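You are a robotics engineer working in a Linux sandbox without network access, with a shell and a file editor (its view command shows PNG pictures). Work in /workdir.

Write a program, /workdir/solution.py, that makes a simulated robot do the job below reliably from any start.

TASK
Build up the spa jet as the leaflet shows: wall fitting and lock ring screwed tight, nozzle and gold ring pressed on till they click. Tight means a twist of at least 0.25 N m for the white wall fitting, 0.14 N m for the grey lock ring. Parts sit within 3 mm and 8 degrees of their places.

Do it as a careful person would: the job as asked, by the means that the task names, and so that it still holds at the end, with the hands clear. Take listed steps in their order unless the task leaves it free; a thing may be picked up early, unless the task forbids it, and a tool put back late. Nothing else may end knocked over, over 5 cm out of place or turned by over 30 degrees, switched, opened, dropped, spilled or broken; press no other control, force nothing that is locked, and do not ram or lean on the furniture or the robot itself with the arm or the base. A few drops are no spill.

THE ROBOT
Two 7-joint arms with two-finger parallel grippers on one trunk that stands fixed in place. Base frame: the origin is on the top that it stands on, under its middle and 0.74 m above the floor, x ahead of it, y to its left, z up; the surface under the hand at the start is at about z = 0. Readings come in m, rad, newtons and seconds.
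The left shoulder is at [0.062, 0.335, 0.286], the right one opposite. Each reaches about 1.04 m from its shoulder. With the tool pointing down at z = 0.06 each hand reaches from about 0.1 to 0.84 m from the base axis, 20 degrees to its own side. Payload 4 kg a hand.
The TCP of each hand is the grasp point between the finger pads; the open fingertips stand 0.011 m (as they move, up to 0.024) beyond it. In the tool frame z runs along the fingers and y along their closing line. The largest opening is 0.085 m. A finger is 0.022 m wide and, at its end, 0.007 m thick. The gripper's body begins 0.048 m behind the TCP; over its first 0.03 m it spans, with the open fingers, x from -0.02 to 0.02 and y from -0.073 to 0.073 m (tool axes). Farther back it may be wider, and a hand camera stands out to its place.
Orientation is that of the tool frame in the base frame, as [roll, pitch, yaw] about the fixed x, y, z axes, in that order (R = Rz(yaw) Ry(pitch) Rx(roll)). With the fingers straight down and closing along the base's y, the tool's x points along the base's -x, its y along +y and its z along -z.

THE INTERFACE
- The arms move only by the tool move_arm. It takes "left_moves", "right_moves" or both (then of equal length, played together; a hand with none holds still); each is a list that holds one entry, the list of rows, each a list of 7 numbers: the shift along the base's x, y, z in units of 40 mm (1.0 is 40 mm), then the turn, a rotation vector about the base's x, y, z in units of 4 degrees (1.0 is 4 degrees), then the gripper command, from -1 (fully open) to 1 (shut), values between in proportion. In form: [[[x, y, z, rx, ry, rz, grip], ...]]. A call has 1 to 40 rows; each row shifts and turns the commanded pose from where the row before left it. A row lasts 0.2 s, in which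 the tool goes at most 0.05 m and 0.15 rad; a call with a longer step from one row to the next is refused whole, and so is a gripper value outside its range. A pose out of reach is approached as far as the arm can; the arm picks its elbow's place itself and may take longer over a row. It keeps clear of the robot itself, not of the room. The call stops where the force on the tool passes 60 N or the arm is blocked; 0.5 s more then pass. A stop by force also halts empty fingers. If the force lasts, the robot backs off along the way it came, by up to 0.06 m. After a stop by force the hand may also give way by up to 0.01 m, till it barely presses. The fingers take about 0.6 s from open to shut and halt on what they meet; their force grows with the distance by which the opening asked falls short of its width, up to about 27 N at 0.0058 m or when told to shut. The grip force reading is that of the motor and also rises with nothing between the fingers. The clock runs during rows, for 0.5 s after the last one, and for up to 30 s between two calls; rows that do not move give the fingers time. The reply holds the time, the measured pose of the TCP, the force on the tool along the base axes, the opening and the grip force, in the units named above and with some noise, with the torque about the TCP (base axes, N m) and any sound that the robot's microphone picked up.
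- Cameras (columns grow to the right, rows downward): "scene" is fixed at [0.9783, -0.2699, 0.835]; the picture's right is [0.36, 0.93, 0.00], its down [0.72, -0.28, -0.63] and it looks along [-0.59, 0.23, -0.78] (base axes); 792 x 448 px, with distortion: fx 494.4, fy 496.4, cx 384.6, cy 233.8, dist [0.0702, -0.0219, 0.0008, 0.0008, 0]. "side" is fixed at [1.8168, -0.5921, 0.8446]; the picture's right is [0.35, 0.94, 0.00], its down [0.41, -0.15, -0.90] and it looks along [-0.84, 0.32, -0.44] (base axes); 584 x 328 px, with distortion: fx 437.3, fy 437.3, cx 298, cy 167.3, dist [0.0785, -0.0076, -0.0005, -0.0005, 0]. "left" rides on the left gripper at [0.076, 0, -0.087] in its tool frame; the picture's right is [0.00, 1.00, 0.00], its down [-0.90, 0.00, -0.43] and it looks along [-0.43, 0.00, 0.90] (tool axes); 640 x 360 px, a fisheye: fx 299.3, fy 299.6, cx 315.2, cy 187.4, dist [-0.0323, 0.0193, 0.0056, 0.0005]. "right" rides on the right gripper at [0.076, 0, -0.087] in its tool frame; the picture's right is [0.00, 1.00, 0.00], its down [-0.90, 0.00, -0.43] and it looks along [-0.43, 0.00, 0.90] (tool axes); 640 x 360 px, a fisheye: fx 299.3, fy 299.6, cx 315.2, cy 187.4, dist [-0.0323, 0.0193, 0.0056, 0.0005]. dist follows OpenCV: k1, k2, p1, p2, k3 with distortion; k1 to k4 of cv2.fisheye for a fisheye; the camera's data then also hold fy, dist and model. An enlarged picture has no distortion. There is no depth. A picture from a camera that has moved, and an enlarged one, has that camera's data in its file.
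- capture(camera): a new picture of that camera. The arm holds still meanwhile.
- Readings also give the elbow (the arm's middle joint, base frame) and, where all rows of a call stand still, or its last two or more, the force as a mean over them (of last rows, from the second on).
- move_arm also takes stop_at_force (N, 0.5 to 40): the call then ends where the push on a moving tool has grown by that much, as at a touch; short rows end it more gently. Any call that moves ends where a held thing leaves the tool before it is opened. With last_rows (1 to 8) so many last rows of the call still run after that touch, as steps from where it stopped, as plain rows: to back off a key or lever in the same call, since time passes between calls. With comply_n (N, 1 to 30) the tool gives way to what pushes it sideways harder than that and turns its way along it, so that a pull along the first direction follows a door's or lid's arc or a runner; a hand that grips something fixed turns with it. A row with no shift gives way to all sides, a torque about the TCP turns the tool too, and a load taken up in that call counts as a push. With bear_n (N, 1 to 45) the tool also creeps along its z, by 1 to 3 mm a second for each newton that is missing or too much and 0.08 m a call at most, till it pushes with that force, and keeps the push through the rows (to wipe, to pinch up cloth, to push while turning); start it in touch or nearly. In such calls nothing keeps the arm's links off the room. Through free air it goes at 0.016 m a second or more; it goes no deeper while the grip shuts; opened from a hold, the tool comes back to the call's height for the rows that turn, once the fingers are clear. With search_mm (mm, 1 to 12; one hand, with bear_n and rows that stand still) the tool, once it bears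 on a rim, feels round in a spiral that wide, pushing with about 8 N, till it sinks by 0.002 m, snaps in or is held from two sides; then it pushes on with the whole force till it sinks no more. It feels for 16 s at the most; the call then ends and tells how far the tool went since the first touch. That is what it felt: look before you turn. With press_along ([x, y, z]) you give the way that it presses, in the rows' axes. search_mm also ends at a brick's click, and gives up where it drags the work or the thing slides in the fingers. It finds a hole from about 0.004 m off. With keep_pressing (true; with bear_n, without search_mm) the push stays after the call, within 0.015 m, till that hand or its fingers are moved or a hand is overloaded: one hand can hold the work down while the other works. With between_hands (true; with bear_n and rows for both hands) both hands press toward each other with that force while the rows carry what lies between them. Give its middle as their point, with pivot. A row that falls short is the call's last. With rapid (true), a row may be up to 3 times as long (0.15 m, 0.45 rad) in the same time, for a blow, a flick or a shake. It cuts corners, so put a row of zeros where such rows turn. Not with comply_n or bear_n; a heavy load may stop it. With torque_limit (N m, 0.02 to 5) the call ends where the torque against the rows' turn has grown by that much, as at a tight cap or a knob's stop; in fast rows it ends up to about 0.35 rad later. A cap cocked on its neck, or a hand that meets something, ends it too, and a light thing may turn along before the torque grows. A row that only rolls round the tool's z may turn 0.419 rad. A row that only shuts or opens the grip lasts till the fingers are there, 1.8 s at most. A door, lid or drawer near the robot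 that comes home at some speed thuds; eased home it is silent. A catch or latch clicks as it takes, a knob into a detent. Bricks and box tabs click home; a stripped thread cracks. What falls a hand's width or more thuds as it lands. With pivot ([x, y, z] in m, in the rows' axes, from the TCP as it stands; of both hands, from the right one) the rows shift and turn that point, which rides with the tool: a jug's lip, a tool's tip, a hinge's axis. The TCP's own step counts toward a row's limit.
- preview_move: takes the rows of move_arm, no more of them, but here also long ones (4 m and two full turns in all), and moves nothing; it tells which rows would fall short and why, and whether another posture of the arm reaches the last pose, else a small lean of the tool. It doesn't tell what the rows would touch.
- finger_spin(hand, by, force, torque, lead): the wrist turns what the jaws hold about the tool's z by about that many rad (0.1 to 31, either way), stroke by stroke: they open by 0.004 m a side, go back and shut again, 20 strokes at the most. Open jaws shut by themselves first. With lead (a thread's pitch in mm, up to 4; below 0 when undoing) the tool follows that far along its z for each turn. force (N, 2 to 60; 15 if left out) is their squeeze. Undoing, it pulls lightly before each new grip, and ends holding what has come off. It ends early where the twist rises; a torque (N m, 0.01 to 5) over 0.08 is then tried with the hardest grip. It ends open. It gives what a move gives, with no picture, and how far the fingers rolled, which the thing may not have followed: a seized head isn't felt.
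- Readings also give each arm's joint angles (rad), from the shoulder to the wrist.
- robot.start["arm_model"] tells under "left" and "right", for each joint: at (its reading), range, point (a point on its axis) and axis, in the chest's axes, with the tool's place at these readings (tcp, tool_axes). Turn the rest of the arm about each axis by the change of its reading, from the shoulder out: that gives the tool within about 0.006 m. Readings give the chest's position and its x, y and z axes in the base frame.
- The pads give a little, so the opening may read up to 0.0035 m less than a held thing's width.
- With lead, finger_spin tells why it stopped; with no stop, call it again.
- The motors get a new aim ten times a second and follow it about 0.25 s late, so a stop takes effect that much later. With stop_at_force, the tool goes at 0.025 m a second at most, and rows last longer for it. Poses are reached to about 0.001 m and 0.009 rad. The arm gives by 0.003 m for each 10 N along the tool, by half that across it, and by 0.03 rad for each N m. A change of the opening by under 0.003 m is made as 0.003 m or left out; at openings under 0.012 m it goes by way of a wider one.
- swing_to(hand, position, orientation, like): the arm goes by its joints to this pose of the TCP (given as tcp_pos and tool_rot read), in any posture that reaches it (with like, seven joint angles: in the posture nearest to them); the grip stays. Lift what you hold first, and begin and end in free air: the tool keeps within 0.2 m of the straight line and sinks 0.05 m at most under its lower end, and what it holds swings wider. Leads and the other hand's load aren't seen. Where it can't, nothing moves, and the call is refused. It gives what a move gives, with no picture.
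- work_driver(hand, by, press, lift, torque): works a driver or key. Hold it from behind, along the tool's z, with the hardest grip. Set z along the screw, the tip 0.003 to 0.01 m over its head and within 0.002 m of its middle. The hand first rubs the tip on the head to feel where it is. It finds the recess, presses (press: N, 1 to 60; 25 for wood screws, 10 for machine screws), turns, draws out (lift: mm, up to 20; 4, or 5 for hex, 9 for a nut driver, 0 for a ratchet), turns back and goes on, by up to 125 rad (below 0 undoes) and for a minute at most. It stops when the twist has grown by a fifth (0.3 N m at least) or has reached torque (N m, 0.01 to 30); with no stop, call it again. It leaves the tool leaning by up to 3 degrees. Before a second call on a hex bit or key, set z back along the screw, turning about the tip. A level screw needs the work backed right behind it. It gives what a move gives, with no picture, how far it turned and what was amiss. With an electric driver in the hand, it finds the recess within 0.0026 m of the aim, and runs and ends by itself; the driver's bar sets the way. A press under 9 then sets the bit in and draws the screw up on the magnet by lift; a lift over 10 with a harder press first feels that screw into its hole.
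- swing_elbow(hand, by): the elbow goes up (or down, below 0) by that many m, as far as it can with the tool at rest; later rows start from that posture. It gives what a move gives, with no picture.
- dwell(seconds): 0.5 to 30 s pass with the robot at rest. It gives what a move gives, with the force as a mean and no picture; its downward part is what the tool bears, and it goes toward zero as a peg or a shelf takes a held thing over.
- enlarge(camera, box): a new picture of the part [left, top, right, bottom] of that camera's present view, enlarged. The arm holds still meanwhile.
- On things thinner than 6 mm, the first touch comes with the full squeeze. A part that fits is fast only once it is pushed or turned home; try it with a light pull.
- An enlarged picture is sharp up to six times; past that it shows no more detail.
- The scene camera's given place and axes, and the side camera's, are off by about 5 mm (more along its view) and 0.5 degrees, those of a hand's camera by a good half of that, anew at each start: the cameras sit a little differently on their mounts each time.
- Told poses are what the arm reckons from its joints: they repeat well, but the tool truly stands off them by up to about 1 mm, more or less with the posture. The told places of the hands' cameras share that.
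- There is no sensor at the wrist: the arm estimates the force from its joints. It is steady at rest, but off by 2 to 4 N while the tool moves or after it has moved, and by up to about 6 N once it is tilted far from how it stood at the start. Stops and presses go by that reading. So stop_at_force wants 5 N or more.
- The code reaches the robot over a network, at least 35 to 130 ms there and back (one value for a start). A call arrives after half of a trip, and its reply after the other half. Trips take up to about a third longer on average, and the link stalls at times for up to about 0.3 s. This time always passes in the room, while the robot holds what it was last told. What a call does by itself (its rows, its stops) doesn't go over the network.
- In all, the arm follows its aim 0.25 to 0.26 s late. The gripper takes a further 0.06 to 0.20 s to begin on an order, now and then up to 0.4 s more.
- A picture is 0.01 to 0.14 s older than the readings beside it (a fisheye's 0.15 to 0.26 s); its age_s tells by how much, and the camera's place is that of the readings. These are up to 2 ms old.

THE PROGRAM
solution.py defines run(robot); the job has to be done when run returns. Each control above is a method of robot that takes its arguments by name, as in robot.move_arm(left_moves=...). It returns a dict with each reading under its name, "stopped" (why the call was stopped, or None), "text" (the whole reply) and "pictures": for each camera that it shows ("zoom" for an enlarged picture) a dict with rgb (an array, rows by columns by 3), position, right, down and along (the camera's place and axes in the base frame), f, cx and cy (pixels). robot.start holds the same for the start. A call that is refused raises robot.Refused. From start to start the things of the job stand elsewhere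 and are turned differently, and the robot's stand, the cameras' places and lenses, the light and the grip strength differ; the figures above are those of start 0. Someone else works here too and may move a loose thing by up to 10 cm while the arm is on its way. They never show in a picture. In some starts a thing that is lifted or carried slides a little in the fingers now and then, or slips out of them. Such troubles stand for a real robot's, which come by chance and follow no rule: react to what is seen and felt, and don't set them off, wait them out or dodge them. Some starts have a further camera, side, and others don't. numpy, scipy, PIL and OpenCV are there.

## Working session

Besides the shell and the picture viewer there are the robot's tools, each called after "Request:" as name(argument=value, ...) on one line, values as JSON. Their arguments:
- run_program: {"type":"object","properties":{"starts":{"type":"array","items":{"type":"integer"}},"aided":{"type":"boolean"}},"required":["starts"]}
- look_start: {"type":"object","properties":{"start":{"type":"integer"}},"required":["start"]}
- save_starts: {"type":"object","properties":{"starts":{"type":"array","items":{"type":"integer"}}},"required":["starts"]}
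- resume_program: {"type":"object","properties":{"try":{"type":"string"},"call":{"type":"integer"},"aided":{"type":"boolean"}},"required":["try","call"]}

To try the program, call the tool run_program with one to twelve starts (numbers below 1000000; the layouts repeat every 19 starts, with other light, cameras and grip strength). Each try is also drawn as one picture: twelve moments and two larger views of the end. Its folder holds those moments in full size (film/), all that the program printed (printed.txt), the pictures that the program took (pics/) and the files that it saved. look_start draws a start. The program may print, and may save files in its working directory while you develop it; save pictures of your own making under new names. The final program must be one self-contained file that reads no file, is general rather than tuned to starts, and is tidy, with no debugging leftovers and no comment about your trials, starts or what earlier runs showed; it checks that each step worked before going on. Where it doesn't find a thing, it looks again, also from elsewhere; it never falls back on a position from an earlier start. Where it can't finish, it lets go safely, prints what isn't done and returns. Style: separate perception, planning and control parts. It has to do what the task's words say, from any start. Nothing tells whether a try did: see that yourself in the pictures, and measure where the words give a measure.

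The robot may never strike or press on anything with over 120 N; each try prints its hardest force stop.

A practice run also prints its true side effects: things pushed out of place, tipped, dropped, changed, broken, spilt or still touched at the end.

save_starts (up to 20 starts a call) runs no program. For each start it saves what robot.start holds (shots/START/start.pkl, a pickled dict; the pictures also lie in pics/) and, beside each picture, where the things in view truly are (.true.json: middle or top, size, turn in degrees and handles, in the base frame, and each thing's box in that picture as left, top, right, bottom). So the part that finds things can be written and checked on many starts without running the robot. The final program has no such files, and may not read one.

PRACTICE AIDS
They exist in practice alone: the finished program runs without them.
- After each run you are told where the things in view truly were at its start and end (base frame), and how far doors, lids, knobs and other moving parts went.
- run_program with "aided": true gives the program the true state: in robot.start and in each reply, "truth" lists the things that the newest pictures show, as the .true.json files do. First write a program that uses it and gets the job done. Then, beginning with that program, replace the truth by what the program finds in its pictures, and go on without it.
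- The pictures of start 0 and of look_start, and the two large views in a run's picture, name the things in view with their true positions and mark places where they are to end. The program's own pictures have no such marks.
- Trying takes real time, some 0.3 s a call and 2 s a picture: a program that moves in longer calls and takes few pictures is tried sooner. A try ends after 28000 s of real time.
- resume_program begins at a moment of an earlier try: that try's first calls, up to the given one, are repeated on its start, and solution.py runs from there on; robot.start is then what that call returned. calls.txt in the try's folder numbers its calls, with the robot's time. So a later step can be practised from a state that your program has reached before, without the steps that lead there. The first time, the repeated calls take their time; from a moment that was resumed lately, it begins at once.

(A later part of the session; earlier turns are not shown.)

```bash
cd /workdir; cat src/a_base.py src/b_models.py
```

```text
"""Builds up the spa jet: nozzle, gasket, wall fitting, ball seat, eyeball, lock ring, gold ring.

The file has five parts: the models of things and tool, perception, planning, control, and the job.
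Lengths are in metres and angles in radians, in the robot's base frame unless a name says otherwise.
A tool pose is (x, y, z, yaw, lean): the jaws' closing line is always level, yaw is the heading of
the hand's camera, and lean tips the fingers from straight down toward that heading.
"""
import contextlib
import copy
import math
from dataclasses import dataclass, field, replace

import cv2
import numpy as np
from scipy.optimize import least_squares
from scipy.spatial.transform import Rotation

MM = 0.001
DEG = math.pi / 180
UP = np.array([0.0, 0.0, 1.0])
HANDS = ("left", "right")

FULL_OPENING = 0.085
PAD_HALF_WIDTH = 0.011
ARM_GIVE = 0.0007  # along the tool, for each newton
CAMERA_IN_TOOL = np.array([0.076, 0.0, -0.087])
CAMERA_AXES = np.array([[0.0, -0.902, -0.431], [1.0, 0.0, 0.0], [0.0, -0.431, 0.902]])


class Trouble(Exception):
    """A step did not work out."""


class OutOfReach(Trouble):
    """There is no safe route for a move."""


class Lost(Trouble):
    """A thing can't be found, so that trying again is of no use."""


def unit(vector):
    return np.asarray(vector, float) / np.linalg.norm(vector)


def heading(angle):
    return np.array([math.cos(angle), math.sin(angle), 0.0])


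def wrap(angle):
    return (angle + math.pi) % (2 * math.pi) - math.pi


def turn(rotation_vector):
    return Rotation.from_rotvec(rotation_vector).as_matrix()


def ring(radius, height, count):
    angles = (np.arange(count) + 0.5) * 2 * math.pi / count
    return np.column_stack([radius * np.cos(angles), radius * np.sin(angles), np.full(count, height)])


def lattice(*values):
    """All combinations of the values, one to a row."""
    return np.stack(np.meshgrid(*values, indexing="ij"), -1).reshape(-1, len(values))


def tool_axes(yaw, lean):
    """The tool's x, y and z as the columns of a matrix (or of many, for arrays of angles)."""
    cy, sy, cl, sl = np.broadcast_arrays(np.cos(yaw), np.sin(yaw), np.cos(lean), np.sin(lean))
    x = np.stack([-cy * cl, -sy * cl, -sl], -1)
    y = np.stack([-sy, cy, 0 * cy], -1)
    z = np.stack([cy * sl, sy * sl, -cl], -1)
    return np.stack([x, y, z], -1)


def pose_at(point, yaw, lean, in_tool=(0, 0, 0)):
    """The tool pose that puts a point of the tool frame at a point of the base frame."""
    return np.array([*(np.asarray(point) - tool_axes(yaw, lean) @ in_tool), yaw, lean])


def shifted(pose, shift):
    return np.array([*(pose[:3] + shift), *pose[3:]])


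def backed_off(pose, distance):
    return shifted(pose, -distance * tool_axes(*pose[3:])[:, 2])


def fingertip_reach(opening):
    """How far the fingertips stand beyond the TCP: they swing forward as the jaws close."""
    return math.sqrt(0.057 ** 2 - (opening / 2 - 0.0052) ** 2) - 0.0326


def tips_at(point, yaw, opening):
    """The pose, pointing straight down, with a point midway between the fingertips."""
    return pose_at(point, yaw, 0, [0, 0, fingertip_reach(opening)])


# ======================================================================================
# Models of the things
# ======================================================================================

TABLE, RED, BLUE, GOLD, WOOD, WHITE, GREY, BLACK, HIDDEN = range(9)


class Shape:
    """A turned part. Its outline is (radius, height) in mm, from the foot up the outside and down the inside."""
    CELL = 0.2 * MM
    SPACING = 1.5 * MM

    def __init__(self, outline, colours=(), tilts=(0,), plain_below=-1):
        self.outline = np.array(outline, float) * MM
        self.radius, self.height = self.outline.max(0)
        self.colours, self.tilts = colours, np.array(tilts) * DEG
        solid = np.zeros((int(self.height / self.CELL) + 5, int(self.radius / self.CELL) + 5), np.uint8)
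        cv2.fillPoly(solid, [np.round(self.outline / self.CELL).astype(np.int32) + [0, 2]], 1)
        self.solid = cv2.erode(solid, np.ones((3, 3), np.uint8)).astype(bool)
        sides = np.roll(self.outline, -1, 0) - self.outline
        lengths, slopes = np.linalg.norm(sides, axis=1), np.arctan2(sides[:, 1], sides[:, 0])
        faces = np.array([[*(corner + share * side), *side[::-1] * [1, -1] / length]
                          for corner, side, length in zip(self.outline, sides, lengths)
                          for share in np.arange(0.5, max(1, length / self.SPACING)) * min(1, self.SPACING / length)])
        self.faces = faces[(np.abs(faces[:, 2]) > 0.05) & (faces[:, 1] > plain_below * MM)]
        sharp = (np.abs(wrap(slopes - np.roll(slopes, 1))) > 20 * DEG) & (self.outline[:, 1] > plain_below * MM)
        self.creases = np.vstack([ring(radius, height, math.ceil(2 * math.pi * radius / self.SPACING))
                                  for radius, height in self.outline[sharp]])

    def contains(self, points):
        rows = np.clip((points[..., 2] / self.CELL + 2.5).astype(int), 0, len(self.solid) - 1)
        columns = np.minimum((np.hypot(points[..., 0], points[..., 1]) / self.CELL + 0.5).astype(int),
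                             self.solid.shape[1] - 1)
        return self.solid[rows, columns]

    def edges(self, eye):
        """Points on the creases and on the silhouette as seen from an eye, and the edges' directions there."""
        radius, height, outward, upward = self.faces.T
        cosine = (radius - upward * (eye[2] - height) / outward) / max(math.hypot(*eye[:2]), 1e-6)
        grazing = np.abs(cosine) < 1
        angles = math.atan2(eye[1], eye[0]) + np.outer([1, -1], np.arccos(cosine[grazing])).ravel()
        faces = np.tile(self.faces[grazing], (2, 1))
        radial = np.column_stack([np.cos(angles), np.sin(angles), 0 * angles])
        points, normals = (radial * faces[:, [index]] + UP * faces[:, [index + 1]] for index in (0, 2))
        directions = np.vstack([np.cross(UP, self.creases), np.cross(normals, eye - points)])
        return np.vstack([self.creases, points]), directions

    def mirror_edges(self, eye, up):
        """Points where a shiny part stops mirroring the table that it lies on, and the edges' directions there."""
        radial = ring(1.0, 0.0, 180)
        points, normals = (radial * self.faces[:, index, None, None] + UP * self.faces[:, index + 1, None, None]
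                           for index in (0, 2))
        rays = (eye - points) / np.linalg.norm(eye - points, axis=2, keepdims=True)
        facing = (normals * rays).sum(2)
        skyward = 2 * facing * (normals @ up) - rays @ up > -0.03
        edge = (skyward != np.roll(skyward, 1, 1)) & (facing > 0)
        points, normals, rays, facing = points[edge], normals[edge], rays[edge], facing[edge]
        directions = np.cross(normals, (normals @ up)[:, None] * rays + facing[:, None] * up)
        directions[np.abs(normals[:, 2]) < 0.01] = UP
        return points, directions

    def foot_level(self, tilt):
        """How high the middle of the foot is over what the part rests on."""
        return (self.outline[:, 0] * math.sin(tilt) - self.outline[:, 1] * math.cos(tilt)).max()


BALL_HEIGHT = 16.8
BALL = [(12.5 * math.sin(angle), BALL_HEIGHT - 12.5 * math.cos(angle)) for angle in np.linspace(34, 146, 13) * DEG]
SHAPES = {
    "body": Shape([(6.1, 55), (22, 55), (22, 79), (29, 79), (29, 84), (22.2, 84), (22.2, 86), (21.2, 87), (19.7, 87),
                   (18.8, 86.2), (18.8, 66), (7.6, 66), (6.1, 64.4)], plain_below=60),
    "nozzle": Shape([(3, 0), (4.7, 0), (5.8, 1), (5.8, 11.2), (8.2, 11.2), (8.2, 17.2), (6, 17.2), (6, 33.2), (5.2, 34),
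                     (3, 34)], (BLUE,), (90, 0, 180)),
    "gasket": Shape([(23.4, 0), (29, 0), (29, 5), (23.4, 5), (22.6, 4.1), (22.6, 0.9)], (BLACK, GREY)),
    "fitting": Shape([(14.4, 0), (17.4, 0), (18.6, 1.1), (18.6, 14.8), (28.2, 14.8), (28.2, 20.8), (20.6, 20.8),
                      (20.6, 33.7), (19.6, 34.8), (17.2, 34.8), (16.4, 33.8), (16.4, 20.8), (9.4, 20.8), (9.4, 14.6),
                      (14.4, 14.6)], (WHITE,), (0, 180, 55, 121)),
    "seat": Shape([(7.7, 0), (15.3, 0), (16.05, 0.9), (16.05, 18), (12.8, 18), (7.7, 13)], (RED,), (0, 180, 90)),
    "eyeball": Shape([(4.4, 0), (5.9, 0), (6.9, 1), *BALL, (6.9, 41), (5.9, 42), (4.4, 42)],
                     (WHITE, GREY, BLACK, WOOD, GOLD), (0, 103, 180, 68)),
    "lock": Shape([(22.2, 0), (24.8, 0), (25, 29.2), (11, 29.2), (21, 15.6), (21.2, 0.6)], (GREY,), (0, 180, 90)),
    "gold": Shape([(25.5, 0), (28.9, 0), (28.75, 11.9), (27.6, 15.1), (15, 18.2), (12.6, 16.9), (12.6, 11.6), (25.5, 11.6)],
                  (GOLD,), (0, 180, 90)),
}
FLANGE_HEIGHT = 0.084
# Boxes as half length, half width and height.
BOARD, BLOCK, REST = (0.085, 0.05, 0.012), (0.07, 0.03, 0.015), (0.04, 0.018, 0.008)
# Pipes as half length, radius and height of the top. The air pipe runs beside the water pipe, on the body's left.
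WATER_PIPE, AIR_PIPE = (0.071, 0.018, 0.05), (0.051, 0.011, 0.06)
AIR_PIPE_OFFSET = 0.027
PARTS = ("nozzle", "gasket", "fitting", "seat", "eyeball", "lock", "gold")
# The height of each part's foot in the finished jet.
HOMES = {"body": 0.0, "nozzle": 0.055, "gasket": 0.084, "fitting": 0.0737, "seat": 0.095, "eyeball": 0.101,
         "lock": 0.0972, "gold": 0.1151}


@dataclass
class Thing:
    """Where a part is: the middle of its foot, the direction from its foot to its top, and how sure that is."""
    name: str
    foot: np.ndarray
    axis: np.ndarray = field(default_factory=UP.copy)
    doubt: float = 0.0

    @property
    def shape(self):
        return SHAPES[self.name]

    @property
    def middle(self):
        return self.at(self.shape.height / 2)

    @property
    def tilt(self):
        return math.acos(np.clip(self.axis[2], -1, 1))

    @property
    def top(self):
        return self.foot[2] + self.shape.foot_level(math.pi - self.tilt)

    @property
    def bottom(self):
        return self.foot[2] - self.shape.foot_level(self.tilt)

    @property
    def direction(self):
        """The heading that its top is tilted toward."""
        return math.atan2(self.axis[1], self.axis[0])

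    @property
    def resting_tilt(self):
        """The nearest of the tilts that it can rest with."""
        return self.shape.tilts[np.abs(self.shape.tilts - self.tilt).argmin()]

    @property
    def is_askew(self):
        return abs(self.tilt - self.resting_tilt) > 12 * DEG

    @property
    def spread(self):
        """The radius about its middle that it may take up on the table."""
        return math.hypot(self.shape.radius, math.sin(self.tilt) * self.shape.height / 2) + self.doubt

    @property
    def balls(self):
        """Points round it, as small balls."""
        outline = cv2.convexHull(np.float32(self.shape.outline))[:, 0]
        points = np.vstack([ring(radius, height, 8) for radius, height in outline[:: len(outline) // 5 + 1]])
        return np.column_stack([self.foot + points @ self.axes.T, np.full(len(points), 0.0005)])

    @property
    def axes(self):
        across = unit(np.cross(self.axis, np.eye(3)[np.abs(self.axis).argmin()]))
        return np.column_stack([across, np.cross(self.axis, across), self.axis])

    def at(self, height):
        return self.foot + height * self.axis

    def moved(self, rotation, shift):
        return Thing(self.name, rotation @ self.foot + shift, rotation @ self.axis, self.doubt)

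    def shifted(self, shift):
        return self.moved(np.eye(3), shift)

    def turned(self, rotation_vector, pivot):
        rotation = turn(rotation_vector)
        return self.moved(rotation, pivot - rotation @ pivot)


def resting(name, middle, tilt=0.0, direction=0.0, level=0.0):
    """A part that rests with its middle over a point, its top tilted toward a direction."""
    shape, axis = SHAPES[name], math.sin(tilt) * heading(direction) + math.cos(tilt) * UP
    return Thing(name, np.array([*(middle[:2] - axis[:2] * shape.height / 2), level + shape.foot_level(tilt)]), axis)


def at_home(name, body_axis=0.0):
    return Thing(name, body_axis + HOMES[name] * UP)


def gap_to_solid(balls, *beyond):
    """The gap between balls and a solid, from how far their middles lie beyond it in directions square to each other."""
    return np.linalg.norm(np.maximum(beyond, 0), axis=0) + np.minimum(np.max(beyond, axis=0), 0) - balls[..., 3]


def offsets_from(place, balls):
    """Where balls are in the frame of a place (x, y, yaw): along it, and across it."""
    return ((balls[..., :2] - place[:2]) @ heading(place[2] + angle)[:2] for angle in (0, math.pi / 2))


def gap_to_box(balls, place, half_length, half_width, height):
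    along, across = offsets_from(place, balls)
    return gap_to_solid(balls, np.abs(along) - half_length, np.abs(across) - half_width, balls[..., 2] - height)


def gap_to_pipe(balls, place, half_length, radius, top):
    along, across = offsets_from(place, balls)
    return gap_to_solid(balls, np.abs(along) - half_length, np.hypot(across, balls[..., 2] - top + radius) - radius)


def gap_to_cylinder(balls, centre, radius, height):
    return gap_to_solid(balls, np.hypot(balls[..., 0] - centre[0], balls[..., 1] - centre[1]) - radius, balls[..., 2] - height)


class Scene:
    """What is known of the table. Places are (x, y, yaw); the yaws of leaflet and wall point to their backs."""

    def __init__(self):
        self.table = self.body = self.block = self.rest = self.leaflet = self.wall = None
        self.things = {}
        self.stack = ["body"]

    @property
    def stack_top(self):
        return max(HOMES[name] + SHAPES[name].height for name in self.stack)

    def on_body(self, name, body_axis):
        """A part in its place on the body, and the other parts that are there."""
        return at_home(name, body_axis), [at_home(other, body_axis) for other in self.stack if other != name]

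    @property
    def supports(self):
        """The flat things that a part may lie on, by name, each as its place and its box."""
        flats = {"board": (self.body, BOARD), "block": (self.block, BLOCK), "rest": (self.rest, REST)}
        return {name: flat for name, flat in flats.items() if flat[0] is not None}

    @property
    def pipes(self):
        return [(self.body, WATER_PIPE), (self.body + AIR_PIPE_OFFSET * heading(self.body[2] + math.pi / 2), AIR_PIPE)]

    def levels_near(self, point, reach):
        """The heights of the supports within reach of a point, and the table's."""
        ball = np.array([*point[:2], 0, reach])
        return [box[2] for place, box in self.supports.values() if gap_to_box(ball, place, *box) < 0] + [0.0]

    def room_to_walls(self, balls):
        room = np.full(balls.shape[:-1], 1.0)
        if self.wall is not None:
            room = (self.wall[:2] - balls[..., :2]) @ heading(self.wall[2])[:2] - balls[..., 3] - 0.015
        if self.leaflet is not None:
            (back, along), z = offsets_from(self.leaflet, balls), balls[..., 2]
            wedge = np.maximum.reduce([0.495 * z - 0.869 * (back + 0.096), back - 0.096, z - 0.265])
            room = np.minimum(room, gap_to_solid(balls, wedge, np.abs(along) - 0.21) - 0.2 * balls[..., 3] - 0.007)
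        return room

    def room_to_pipes(self, balls):
        return np.minimum(*(gap_to_pipe(balls, place, *pipe) for place, pipe in self.pipes)) - 0.003

    def room_to_body(self, balls):
        return np.minimum(self.room_to_pipes(balls), gap_to_cylinder(balls, self.body, 0.029, self.stack_top) - 0.005)

    def allows(self, thing):
        """Whether a part could stay as it is: not within something, and askew or off the table only where it leans."""
        lies = thing.bottom < 0.003 and not thing.is_askew
        leans = -0.02 < self.room(thing.balls, [thing.name]).min() < 0.003
        return (lies or leans) and thing.bottom > -0.003 and self.room_to_pipes(thing.balls).min() > -0.009

    def room(self, balls, ignore=()):
        """Room that each ball has to spare beside the safety margins; below 0 it is too close."""
        gaps = [self.room_to_walls(balls)]
        gaps += [gap_to_box(balls, place, *box) - 0.003 for name, (place, box) in self.supports.items() if name not in ignore]
        if self.body is not None:
            gaps.append(self.room_to_body(balls))
        for name, thing in self.things.items():
            if name not in ignore:
                gaps.append(gap_to_cylinder(balls, thing.middle, thing.spread, thing.top) - 0.004)
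        return np.minimum.reduce(gaps)
```

```bash
cd /workdir; cat src/c_perception.py
```

```text
# ======================================================================================
# Perception
# ======================================================================================

# Each kind of surface as the logarithm of red/green, blue/green and green, less the green table's.
PALETTE = [(TABLE, 0, 0, 0), (TABLE, 0, 0, -0.5), (RED, 0.82, -0.05, -0.7), (BLUE, -0.18, 0.45, -0.3),
           (GOLD, 0.24, -0.27, 0), (GOLD, 0.12, -0.36, -0.3), (WOOD, 0.33, -0.15, 0), (WOOD, 0.38, -0.17, -0.5),
           (WHITE, 0.17, 0.09, 0.2), (WHITE, 0.18, 0.08, -0.1), (GREY, 0.14, 0.145, -0.05), (GREY, 0.14, 0.13, -0.45),
           (BLACK, 0.15, 0.1, -0.95)]


class View:
    """A picture and its camera. The mount corrects the camera's told place: a shift and a turn in its own axes."""

    def __init__(self, picture, mount=np.zeros(6)):
        told = np.column_stack([picture[key] for key in ("right", "down", "along")])
        self.eye, self.axes = np.array(picture["position"]) + told @ mount[:3], told @ turn(mount[3:])
        self.rgb = picture["rgb"]
        self.size = np.array(self.rgb.shape[1::-1])
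        self.focal = np.array([picture["f"], picture.get("fy", picture["f"])])
        self.centre = np.array([picture["cx"], picture["cy"]])
        self.fisheye = picture.get("model") == "fisheye"
        self.dist = picture.get("dist", np.zeros(4))
        self.kinds = None

    def project(self, points):
        local = (points - self.eye) @ self.axes
        across = np.maximum(np.hypot(local[..., 0], local[..., 1]), 1e-9)
        angle = np.arctan2(across, local[..., 2])
        plain = angle if self.fisheye else np.tan(np.minimum(angle, 1.0))
        terms = self.dist[:4] if self.fisheye else self.dist[:2]
        radius = plain * np.polyval([*terms[::-1], 1], np.minimum(plain, 1.15) ** 2)
        radius = np.where(angle < (1.5 if self.fisheye else 1.0), radius, 10.0)
        return self.centre + self.focal * local[..., :2] * (radius / across)[..., None]

    def shows(self, pixels, border=0):
        return ((pixels >= border) & (pixels <= self.size - 1 - border)).all(-1)

    def pixels_per_metre(self, points):
        return self.focal[0] / np.linalg.norm(points - self.eye, axis=-1)

    def classify(self, robot_balls, jaws=None):
        """Tells the kind of surface at each pixel. What the robot covers counts as hidden."""
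        light = np.log(cv2.GaussianBlur(self.rgb.astype(np.float32), (0, 0), 0.7) + 6)
        tints = np.dstack([light[..., 0] - light[..., 1], light[..., 2] - light[..., 1], 0.12 * light[..., 1]])
        green = (tints[..., 0] + tints[..., 1] < -0.18) & (light[..., 1] > 3.6)
        tints -= np.median(tints[green], axis=0) if green.mean() > 0.01 else np.float32([-0.17, -0.14, 0.6])
        palette = np.float32(PALETTE)[:, 1:] * np.float32([1, 1, 0.12])
        nearest = (2 * tints @ palette.T - (palette ** 2).sum(1)).argmax(2)
        self.kinds = np.uint8([entry[0] for entry in PALETTE])[nearest]
        darker = cv2.morphologyEx(light.max(2), cv2.MORPH_BLACKHAT, np.ones((9, 9), np.uint8))
        self.kinds[(darker > 0.28) & ~np.isin(self.kinds, (RED, BLUE))] = BLACK
        self.kinds[self.rgb.max(2) < 8] = HIDDEN
        for finger in jaws.fingers() if jaws else ():
            self.hide(finger)
        for ball in robot_balls:
            distance = np.linalg.norm(ball[:3] - self.eye)
            if distance > 1.5 * ball[3]:
                self.hide(ball[:3] + ring(1.1 * ball[3], 0, 12) @ Thing("", ball[:3], unit(ball[:3] - self.eye)).axes.T)
        return self

    def copy(self):
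        other = copy.copy(self)
        other.kinds = self.kinds.copy()
        return other

    def hide(self, points):
        pixels = self.project(points)
        pixels = pixels[np.abs(pixels).max(1) < 2500]
        if len(pixels) > 2:
            hull = cv2.convexHull(np.round(pixels).astype(np.int32))
            cv2.fillConvexPoly(self.kinds, hull, HIDDEN)
            cv2.polylines(self.kinds, [hull], True, HIDDEN, 3)

    def light_at(self, grid):
        """The logarithm of the colour at each point of a grid."""
        light = np.log(cv2.GaussianBlur(self.rgb.astype(np.float32), (0, 0), 0.8) + 15)
        return cv2.remap(light, np.float32(self.project(grid)), None, cv2.INTER_LINEAR, borderMode=cv2.BORDER_REPLICATE)

    def kind_at(self, points):
        pixels = self.project(points)
        columns, rows = np.moveaxis(np.clip(np.round(pixels).astype(int), 0, self.size - 1), -1, 0)
        return np.where(self.shows(pixels), self.kinds[rows, columns], HIDDEN)


# ---- Finding things by their colours -------------------------------------------------

def placed(points, places):
    """Points of a thing's own frame as they stand at each of the places (x, y, yaw)."""
    x, y, yaw = np.atleast_2d(places).T[:, :, None]
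    return np.stack(np.broadcast_arrays(x + points[:, 0] * np.cos(yaw) - points[:, 1] * np.sin(yaw),
                                        y + points[:, 0] * np.sin(yaw) + points[:, 1] * np.cos(yaw), points[:, 2]), -1)


def share_showing(views, points, kinds, unseen=0.0):
    """The share of the points (last axis) at which the views show one of the kinds; sharper views count more."""
    wanted = np.isin(np.arange(HIDDEN + 1), kinds)
    hits, weights = 0.0, 0.0
    for view in views:
        shown, weight = view.kind_at(points), view.pixels_per_metre(points[..., 0, :]) ** 2
        hits = hits + weight * wanted[shown].mean(-1)
        weights = weights + weight * (shown != HIDDEN).mean(-1)
    return (hits + 1e4 * unseen) / (weights + 1e4)


def agreement(views, places, pattern):
    """How well a pattern, a list of (points, kinds expected there), shows at each of the places."""
    scores = np.ones(len(places))
    for index, (points, kinds) in enumerate(pattern):
        alive = scores > 0.12
        scores[~alive] = 0
        scores[alive] *= share_showing(views, placed(points, places[alive]), kinds, unseen=0.6 * bool(index))
    return scores


def polish(views, place, pattern, step, yaw_step):
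    """The middle of the best places around a place, and their score."""
    offsets = np.arange(-4, 5)
    places = place + lattice(step * offsets, step * offsets, yaw_step * offsets if yaw_step else [0])
    scores = agreement(views, places, pattern)
    return places[scores >= 0.96 * scores.max()].mean(0), scores.max()


def all_but(*kinds):
    return [kind for kind in range(HIDDEN) if kind not in kinds]


def sides_of(half_length, half_width, height):
    """Points along the long sides of a box, and points along its ends."""
    along, across = np.linspace(-0.8, 0.8, 5), np.linspace(-0.6, 0.6, 3)
    return (lattice(along * half_length, [-half_width, half_width], [height]),
            lattice([-half_length, half_length], across * half_width, [height]))


def box_pattern(half_length, half_width, height, margin, inside):
    return ([(points, inside) for points in sides_of(half_length - margin, half_width - margin, height)]
            + [(points, all_but(WOOD)) for points in sides_of(half_length + margin, half_width + margin, height / 2)])


def leaflet_face(across, heights):
    """Points in the plane of the leaflet's front face; the leaflet's own x points to its back."""
    points = lattice([0], across, heights)
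    points[:, 0] = -0.096 + 0.57 * points[:, 2]
    return points


def leaflet_pattern(margin):
    along, heights = np.linspace(-0.19, 0.19, 8), [0.02, 0.05, 0.08, 0.11]
    paper = (WHITE, GREY)
    return [(leaflet_face(along, [margin]), paper), (lattice([-0.096 - margin], along, [0]), [TABLE]),
            (leaflet_face([margin - 0.21, 0.21 - margin], heights), paper),
            (leaflet_face([-margin - 0.21, 0.21 + margin], heights), [TABLE]),
            (leaflet_face(along[::2], [0.06, 0.14, 0.22]), all_but(TABLE))]


def find_table(views):
    """The table's extent, as its lowest and highest x and y."""
    steps = np.arange(-200, 320) * 0.005
    points = lattice(steps, steps, [0])[:, None]
    green = np.uint8(share_showing(views, points, [TABLE]) > 0.5).reshape(len(steps), -1)
    green = cv2.morphologyEx(green, cv2.MORPH_OPEN, np.ones((5, 5), np.uint8))
    _, patches, stats, _ = cv2.connectedComponentsWithStats(cv2.dilate(green, np.ones((25, 25), np.uint8)))
    if len(stats) < 2:
        return None
    green[patches != 1 + stats[1:, cv2.CC_STAT_AREA].argmax()] = 0
    return np.array([steps[np.flatnonzero(green.sum(axis) >= 12)[[0, -1]]] for axis in (1, 0)]).T


def on_table(table, step, border=0.0):
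    return lattice(*(np.arange(low + border, high - border, step) for low, high in table.T), [0.0])


def find_box(views, starts, yaws, patterns, step):
    """The best place for a thing of two patterns, a lenient one for the search and a close one; else None."""
    places = np.vstack([starts + [0, 0, yaw] for yaw in yaws])
    scores = agreement(views, places, patterns[0])
    if not scores.max(initial=0) > 0.12:
        return None
    place, _ = polish(views, places[scores.argmax()], patterns[0], step / 2, (yaws[1] - yaws[0]) / 3)
    closer, score = polish(views, place, patterns[1], step / 4, (yaws[1] - yaws[0]) / 6)
    return closer if score > 0.12 else place


def find_leaflet(views, table):
    starts = on_table(table, 0.02, border=0.07)
    starts = starts[share_showing(views, placed(ring(0.03, 0.05, 4), starts), [TABLE], unseen=0.0) < 0.4]
    return find_box(views, starts, np.arange(48) * 7.5 * DEG, [leaflet_pattern(0.018), leaflet_pattern(0.006)], 0.02)


def wall_behind(leaflet, table):
    """The wall runs along the table's edge behind the leaflet."""
    direction = round(leaflet[2] / (math.pi / 2)) * math.pi / 2
    return np.array([*table[(table @ heading(direction)[:2]).argmax()], direction])


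def hide_leaflet(views, leaflet):
    section = np.array([[-0.098, 0, 0], [0.098, 0, 0], [0.055, 0, 0.27]])
    corners = np.vstack([section + [0, across, 0] for across in np.linspace(-0.214, 0.214, 9)])
    outline = np.vstack([corners, (corners + np.roll(corners.reshape(-1, 3, 3), 1, 1).reshape(-1, 3)) / 2])
    for view in views:
        for first in range(0, 24, 3):
            strip = np.r_[first:first + 6, 27 + first:33 + first]
            view.hide(placed(outline[strip], leaflet)[0])


def in_the_open(scene, step):
    """Places on the table that are clear of its edges, the leaflet and the wall."""
    places = on_table(scene.table, step, border=0.03)
    return places[scene.room_to_walls(np.insert(places, 3, 0.0, axis=1)) > 0]


def find_body(views, starts):
    starts = starts[share_showing(views, placed(ring(0.024, FLANGE_HEIGHT, 8), starts), (WHITE, GREY)) > 0.6]
    length, width, height = BOARD
    patterns = [[(ring(0.029 - margin, FLANGE_HEIGHT, 12), (WHITE, GREY)),
                 (lattice([margin - length, length - margin], [margin - width, -0.025, 0.025, width - margin], [height]),
                  (WOOD, GOLD)),
                 (lattice(np.linspace(-0.07, 0.07, 6), [margin - width, width - margin], [height]), all_but(TABLE)),
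                 *[(points, all_but(WOOD)) for points in sides_of(length + margin, width + margin, height / 2)]]
                for margin in (0.008, 0.004)]
    place = find_box(views, starts, np.arange(18) * 10 * DEG, patterns, 0.008)
    if place is None:
        return None
    places = place + np.outer([0, 1], [0, 0, math.pi])
    air_pipe = lattice([-0.045, -0.038, 0.038, 0.045], AIR_PIPE_OFFSET + np.array([0, 0.005]), [0.052])
    return places[share_showing(views, placed(air_pipe, places), (WHITE, GREY)).argmax()]


def find_block(views, starts):
    starts = starts[share_showing(views, placed(ring(0.018, 0.015, 8), starts), (WOOD, GOLD)) > 0.7]
    patterns = [box_pattern(*BLOCK, margin, (WOOD, GOLD)) for margin in (0.008, 0.004)]
    return find_box(views, starts, np.arange(18) * 10 * DEG, patterns, 0.008)


def find_rest(views, starts):
    patterns = [[(lattice([-0.04 + margin, -0.012, 0.012, 0.04 - margin], [margin - 0.018, 0.018 - margin], [0.008]), (WOOD, GOLD)),
                 *[(points, all_but(WOOD, GOLD)) for points in sides_of(0.04 + margin, 0.018 + margin, 0.006)]]
                for margin in (0.005, 0.002)]
    return find_box(views, starts, np.arange(18) * 10 * DEG, patterns, 0.004)


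def part_pattern(name):
    shape = SHAPES[name]
    if name == "gasket":
        return [(ring(0.026, 0.011, 16), shape.colours), (ring(0.012, 0.006, 8), all_but(*shape.colours)),
                (ring(0.038, 0.006, 12), all_but(*shape.colours))]
    height = 0.009 if name == "nozzle" else 0.6 * shape.height
    inside = np.vstack([ring(share * shape.radius, height, 8) for share in (0.5, 0.8)])
    around = ring(math.hypot(shape.radius, shape.height / 2) + 0.008, height / 2, 16)
    alike = (WHITE, GREY, BLACK) if name in ("fitting", "lock") else shape.colours
    return [(inside, shape.colours), *2 * [(around, all_but(*alike))]]


def find_part(views, name, starts, count=3):
    """The places, best first, where the views show the colours of a part."""
    pattern, found = part_pattern(name), []
    starts = starts[share_showing(views, placed(pattern[0][0][::4], starts), pattern[0][1]) > 0.2]
    scores = agreement(views, starts, pattern)
    for points, _ in (pattern[0], pattern[-1]):
        scores *= np.max([(view.kind_at(placed(points, starts)) != HIDDEN).mean(1) for view in views], axis=0) ** 2
    while len(found) < count and scores.max(initial=0) > 0.1:
        best = starts[scores.argmax()]
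        found.append(polish(views, best, pattern, 0.0015, 0)[0])
        scores[np.linalg.norm(starts - best, axis=1) < 0.02 + SHAPES[name].radius] = 0
    return found


def hide_box(views, place, box, margin):
    corners = lattice(np.linspace(-1, 1, 3) * (box[0] + margin), np.array([-1, 1]) * (box[1] + margin), [0, box[2]])
    for view in views:
        view.hide(placed(corners, place)[0])


def hide_cylinder(views, centre, radius, top, bottom=0.0):
    for view in views:
        view.hide([*centre[:2], 0] + np.vstack([ring(radius, level, 12) for level in (bottom, top)]))


def hide_beyond_table(views, table):
    (left, near), (right, far) = table + [[0.02], [-0.02]]
    corners = np.array([[left, near, 0], [right, near, 0], [right, far, 0], [left, far, 0]])
    rim = np.linspace(corners, np.roll(corners, -1, 0), 60, axis=1).reshape(-1, 3)
    for view in views:
        inside = cv2.fillPoly(np.zeros_like(view.kinds), [np.round(view.project(rim)).astype(np.int32)], 1)
        view.kinds[inside == 0] = HIDDEN


def sight(views, scene, name, starts):
    """The places where the views show a part, best first.

    What is known and might look like the part is covered; places on the wooden supports come last.
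    """
    views = [view.copy() for view in views]
    if scene.leaflet is not None:
        hide_leaflet(views, scene.leaflet)
    hide_beyond_table(views, scene.table)
    if name in ("seat", "nozzle"):
        return find_part(views, name, starts)
    for place, box in scene.pipes:
        hide_box(views, place, box, 0.003)
    hide_cylinder(views, scene.body, 0.032, scene.stack_top)
    for thing in scene.things.values():
        if thing.name != name and (name != "gold" or thing.name == "eyeball"):
            hide_cylinder(views, thing.middle, thing.spread + 0.004, thing.top)
    anywhere = find_part(views, name, starts)
    for support in {"gasket": ("board", "block"), "fitting": ("board",), "lock": ("board",)}.get(name, scene.supports):
        if support in scene.supports:
            hide_box(views, *scene.supports[support], 0.006)
    found = find_part(views, name, starts)
    return found + [place for place in anywhere if all(np.linalg.norm(place - other) > 0.02 for other in found)]


def changes(pairs, grid):
    """For each point of a grid, the share of the pairs of views in which something has come there."""
    changed, seen = 0.0, 0.0
    for before, now in pairs:
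        kinds, difference = now.kind_at(grid), now.light_at(grid) - before.light_at(grid)
        without_shadows = np.abs(difference - cv2.GaussianBlur(difference, (0, 0), 9)).max(2)
        shown = (kinds != HIDDEN) & (before.kind_at(grid) != HIDDEN)
        changed, seen = changed + shown * (without_shadows > 0.15) * ~np.isin(kinds, (TABLE, WOOD)), seen + shown
    return changed / np.maximum(seen, 2)


def find_newcomers(pairs, scene, name, step=0.002):
    """The points round the body, best first, where something of a part's size has come.

    A pair is an earlier and a new view from one place.
    """
    hide_cylinder([now for _, now in pairs], scene.body, 0.029, scene.stack_top, FLANGE_HEIGHT)
    flat = around(scene.body, 0.2, step)
    flat = flat.reshape(math.isqrt(len(flat)), -1, 3)
    grids = np.array([flat + height * UP for height in (0.008, 0.02, 0.032, 0.044, 0.056, 0.068)])
    size = round(max(2 * SHAPES[name].radius, SHAPES[name].height) / step) | 1
    scores, found = np.array([cv2.blur(changes(pairs, grid) ** 2, (size, size)) for grid in grids]), []
    while len(found) < 3 and scores.max() > 0.03:
        found.append(grids[np.unravel_index(scores.argmax(), scores.shape)])
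        scores[:, np.linalg.norm(flat[..., :2] - found[-1][:2], axis=2) < 0.04] = 0
    return found


def has_its_colour(view, thing):
    inside = thing.foot + ring(*thing.shape.outline.mean(0), 16) @ thing.axes.T
    return share_showing([view], inside, thing.shape.colours) > 0.3


def around(point, reach, step=0.003):
    offsets = np.arange(-reach, reach + step / 2, step)
    return lattice(point[0] + offsets, point[1] + offsets, [0.0])


def note_sighting(views, scene, name, place):
    scene.things[name] = resting(name, place)
    scene.things[name].doubt = 0.016 if name == "nozzle" else 0.008
    if name == "gasket":
        rest = find_rest(views, np.vstack([around(spot, 0.012, 0.004) for spot in (place, scene.rest) if spot is not None]))
        scene.rest = scene.rest if rest is None else rest
        scene.things[name].foot[2] = max(scene.levels_near(place, 0.005))


def follow_moved_parts(view, scene, leave_out):
    """Notes anew the parts whose places the view shows as bare table."""
    for name, thing in list(scene.things.items()):
        if name != leave_out and share_showing([view], thing.middle + ring(0.6 * thing.shape.radius, 0, 12), [TABLE]) > 0.85:
            for place in sight([view], scene, name, around(thing.middle, 0.12, 0.004))[:1]:
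                note_sighting([view], scene, name, place)


# ---- Measuring things by their edges -------------------------------------------------

@dataclass
class Jaws:
    """The gripper as it stood for a picture."""
    tcp: np.ndarray
    axes: np.ndarray
    opening: float

    def fingers(self):
        """Points around each finger."""
        points = lattice([-0.015, 0, 0.015], self.opening / 2 + np.array([-0.004, 0.017]),
                         fingertip_reach(self.opening) + np.array([0.004, -0.02, -0.045]))
        return [self.tcp + (points * [1, side, 1]) @ self.axes.T for side in (-1, 1)]

    def contains(self, points):
        x, y, z = np.moveaxis(np.abs((points - self.tcp) @ self.axes + [0, 0, 1]) - [0, self.opening / 2, 1], -1, 0)
        back, splay = fingertip_reach(self.opening) - z, (self.opening / 2 - 0.0052) / 0.045
        finger = (x < 0.012) & (y > -0.0005) & (y < np.where(back < 0.005, 0.008, 0.016)) & (back > -0.001)
        return finger | ((x < 0.021) & (y < 0.04) & (back > 0.034) & (y > (0.034 - back) * splay))


class Gauge:
    """Measures turned parts in an enlarged picture by laying their edges on the picture's."""

    def __init__(self, view, jaws=None, others=()):
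        self.view, self.jaws, self.others = view, jaws, list(others)
        self.image = cv2.GaussianBlur(np.sqrt(view.rgb.astype(np.float32)) * 22, (0, 0), 1.3)
        self.maps = None

    def visible_edges(self, thing):
        """Points of a thing's edges that the picture shows, their pixels, and the edges' normals in the picture.

        Edges that fall together count once.
        """
        axes, eye = thing.axes, self.view.eye
        points, directions = thing.shape.edges((eye - thing.foot) @ axes)
        if thing.name == "eyeball" and thing.bottom < 0.005:
            mirrored = thing.shape.mirror_edges((eye - thing.foot) @ axes, UP @ axes)
            points, directions = map(np.vstack, zip((points, directions), mirrored))
        points, directions = thing.foot + points @ axes.T, directions @ axes.T / np.linalg.norm(directions, axis=1)[:, None]
        rays = (eye - points) / np.linalg.norm(eye - points, axis=1)[:, None]
        pixels = self.view.project(points)
        seen = self.view.shows(pixels, border=6)
        near, far = np.arange(0.6, 60, 0.7) * MM, np.arange(1, 100, 1.6) * MM
        for solid, steps in [(thing, near)] + [(other, far) for other in self.others]:
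            probes = ((points[seen] - solid.foot) @ solid.axes)[:, None] + steps[:, None] * (rays[seen] @ solid.axes)[:, None]
            seen[seen] = ~solid.shape.contains(probes).any(1)
        if self.jaws is not None:
            seen[seen] = ~self.jaws.contains(points[seen, None] + (1.4 * far[:, None] - far[0]) * rays[seen, None]).any(1)
        cells = np.round(pixels[seen] / (0.8 * MM * self.view.pixels_per_metre(thing.middle)))
        seen = np.flatnonzero(seen)[np.unique(cells @ [1, 4096], return_index=True)[1]]
        along = self.view.project(points[seen] + 1e-5 * directions[seen]) - pixels[seen]
        return points[seen], pixels[seen], along[:, ::-1] * [1, -1] / np.maximum(np.linalg.norm(along, axis=1), 1e-9)[:, None]

    def edge_maps(self, scale):
        """For eight directions, how clearly an edge runs that way at each pixel of a smaller copy."""
        small = cv2.GaussianBlur(cv2.resize(self.image, None, fx=scale, fy=scale, interpolation=cv2.INTER_AREA), (0, 0), 0.6)
        across, down = cv2.Sobel(small, -1, 1, 0) / 8, cv2.Sobel(small, -1, 0, 1) / 8
        slopes = np.array([np.linalg.norm(math.cos(angle) * across + math.sin(angle) * down, axis=2)
                           for angle in np.arange(8) * math.pi / 8])
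        clear = np.maximum(slopes - 1.5 * np.roll(slopes, 4, 0), 0)
        return [cv2.GaussianBlur(cv2.dilate(layer / (layer + 3), np.ones((2, 2))), (0, 0), 0.8) for layer in clear]

    def slide(self, thing, reach):
        """Shifts a thing in the level plane, by up to about the reach, to where its edges show best."""
        density = self.view.pixels_per_metre(thing.middle)
        if self.maps is None:
            scale = min(1.0, 1 / (0.5 * MM * density))
            self.maps = scale, [np.pad(layer, 100) for layer in self.edge_maps(scale)]
        scale, maps = self.maps
        _, pixels, normals = self.visible_edges(thing)
        if len(pixels) < 20:
            return thing, 0.0
        span = min(100, math.ceil(reach * density * scale))
        bins = np.round(np.arctan2(normals[:, 1], normals[:, 0]) * 8 / math.pi).astype(int) % 8
        corners = np.round((pixels + 0.5) * scale).astype(int) + 100 - span
        total = sum(maps[index][row:row + 2 * span + 1, column:column + 2 * span + 1]
                    for index, (column, row) in zip(bins, corners)) / len(bins)
        shift = (np.array(np.unravel_index(total.argmax(), total.shape))[::-1] - span) / scale
        moves = self.view.project(thing.middle + MM * np.eye(3)[:2]) - self.view.project(thing.middle)
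        shift = MM * np.linalg.solve(moves.T, shift)
        return thing.shifted(np.append(shift, 0) / max(1, np.linalg.norm(shift) / (2 * reach))), total.max()

    def offsets(self, pixels, normals, reach):
        """How far along each normal the picture's nearest clear edge lies, and how strong it is."""
        steps = np.arange(-math.ceil(reach) - 2, math.ceil(reach) + 3)
        probes = np.float32(pixels[:, None] + steps[:, None] * normals[:, None])
        values = cv2.remap(self.image, probes[..., 0], probes[..., 1], cv2.INTER_LINEAR, borderMode=cv2.BORDER_REPLICATE)
        slopes = np.linalg.norm(values[:, 2:] - values[:, :-2], axis=2) / 2
        before, here, after = slopes[:, :-2], slopes[:, 1:-1], slopes[:, 2:]
        peaks = np.where((here >= before) & (here > after), here, 0)
        best = np.arange(len(pixels)), (peaks / (peaks + 2) * np.exp(-0.5 * (steps[2:-2] / reach) ** 2)).argmax(1)
        between = (after - before)[best] / 2 / np.maximum((2 * here - before - after)[best], 1e-6)
        return steps[2:-2][best[1]] + np.clip(between, -0.5, 0.5), peaks[best]

    def settle(self, guess, freedoms, reaches=(1.6, 1.0, 0.6, 0.4, 0.4)):
        """Fits a thing's edges to the picture's. Gives the thing and the share of its edges that are found.

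        Each freedom is a shift and a turn about the thing's middle, as large as the guess may be off.
        """
        thing, amounts, freedoms = guess, np.zeros(len(freedoms)), np.array(freedoms, float)
        density = self.view.pixels_per_metre(guess.middle) * MM
        for reach in reaches:
            points, pixels, normals = self.visible_edges(thing)
            if len(points) < 20:
                return guess, 0.0
            offsets, strengths = self.offsets(pixels, normals, reach * density)
            offsets, trust = offsets / density, strengths ** 2 / (strengths ** 2 + 1)
            moves = freedoms[:, None, :3] + np.cross(freedoms[:, None, 3:], points - thing.middle)
            slopes = (((self.view.project(points + 0.01 * moves) - pixels) * normals).sum(2) / (0.01 * density)).T
            step = np.zeros(len(freedoms))
            for _ in range(4):
                weights = trust / (1 + ((offsets - slopes @ step) / (0.4 * reach)) ** 2) * 4000 / len(points)
                step = np.linalg.solve((slopes.T * weights) @ slopes + np.eye(len(step)), (slopes.T * weights) @ offsets - amounts)
            amounts += step
            shift, rotation = np.split(amounts @ freedoms, 2)
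            thing = guess.turned(rotation, guess.middle).shifted(shift)
        return thing, float(np.mean(trust * (np.abs(offsets - slopes @ step) < 0.35)))

    def choose(self, guesses, freedoms, handicaps=0.0):
        """The best fit that any of the guesses leads to without sliding, and the share of its edges that are found."""
        fits = [self.settle(guess, freedoms, (1.0, 0.6, 0.4, 0.4)) for guess in guesses]
        return fits[np.argmax(np.array([quality for _, quality in fits]) - handicaps)]

    def search(self, guesses, reach, finalists=3):
        """The guesses whose edges show best once they are slid by up to about the reach."""
        slid = sorted((self.slide(guess, reach) for guess in guesses), key=lambda entry: -entry[1])
        return [self.slide(thing, 3 * MM)[0] for thing, _ in slid[:finalists]]

    def measure(self, guesses, freedoms_of):
        """The best fit that any of some rough guesses leads to, and the share of its edges that are found."""
        return max((self.settle(guess, freedoms_of(guess)) for guess in guesses), key=lambda fit: fit[1])


def freedoms(axes=np.eye(3), shifts=(0, 0, 0), turns=(0, 0, 0)):
    """Shifts (mm) along the columns of the axes and turns (degrees) about them."""
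    rows = [[*(size * MM * axis), 0, 0, 0] for size, axis in zip(shifts, axes.T) if size]
    return rows + [[0, 0, 0, *(size * DEG * axis)] for size, axis in zip(turns, axes.T) if size]


def resting_freedoms(thing):
    if thing.is_askew:
        return askew_freedoms(thing)
    if abs(thing.axis[2]) > 0.999:
        return freedoms(shifts=(5, 5, 0.3))
    level = heading(thing.direction)
    return freedoms(np.column_stack([level, np.cross(UP, level), UP]), (5, 5, 0.3), (0, 2, 10))


def askew_freedoms(thing):
    return freedoms(shifts=(5, 5, 3)) + freedoms(thing.axes, turns=(8, 8, 0))


def held_freedoms(name, tool, across, along, tip):
    """How a part may move in the jaws: in the plane of the pads, and the gasket, held by its wall, also out of it."""
    by_wall = name == "gasket"
    return freedoms(tool, (across, across if by_wall else 0.2, along), (tip if by_wall else 0.5, tip, 0))


def resting_guesses(name, place, level):
    """A part at a place in each of the ways that it can rest."""
    return [resting(name, place, tilt, direction, level) for tilt in SHAPES[name].tilts
            for direction in (np.arange(60) * 6 * DEG if math.sin(tilt) > 0.1 else [0.0])]


def askew_guesses(name, point, eye, floor=0.0):
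    """A part with any tilt, at several heights over a floor, on the line from a point to the eye."""
    guesses = []
    for tilt in np.arange(10, 90 if name == "gasket" else 180, 16) * DEG:
        for direction in np.linspace(0, 2 * math.pi, math.ceil(22 * math.sin(tilt)) + 2, endpoint=False):
            for level in (0.0, 0.012, 0.026, 0.042):
                thing = resting(name, point, tilt, direction, floor + level)
                guesses.append(thing.shifted((eye - point) * [1, 1, 0] * (thing.middle[2] - point[2]) / (eye[2] - point[2])))
    return guesses


def fit_mount(sightings):
    """A hand camera's mount error and the body's place, from (picture, where the flange seems to be) pairs."""
    def errors(values):
        mount, flange = values[:6], np.array([*values[6:], FLANGE_HEIGHT])
        rows = [mount[:3] / 0.004, mount[3:] / (0.4 * DEG)]
        for picture, seeming in sightings:
            told, corrected = View(picture), View(picture, mount)
            miss = (seeming - told.eye) @ told.axes - (flange - corrected.eye) @ corrected.axes
            rows.append(miss / [0.0002, 0.0002, 0.0005])
        return np.concatenate(rows)
    fit = least_squares(errors, [*np.zeros(6), *np.mean([seeming[:2] for _, seeming in sightings], axis=0)], x_scale=MM)
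    return fit.x[:6], fit.x[6:]
```

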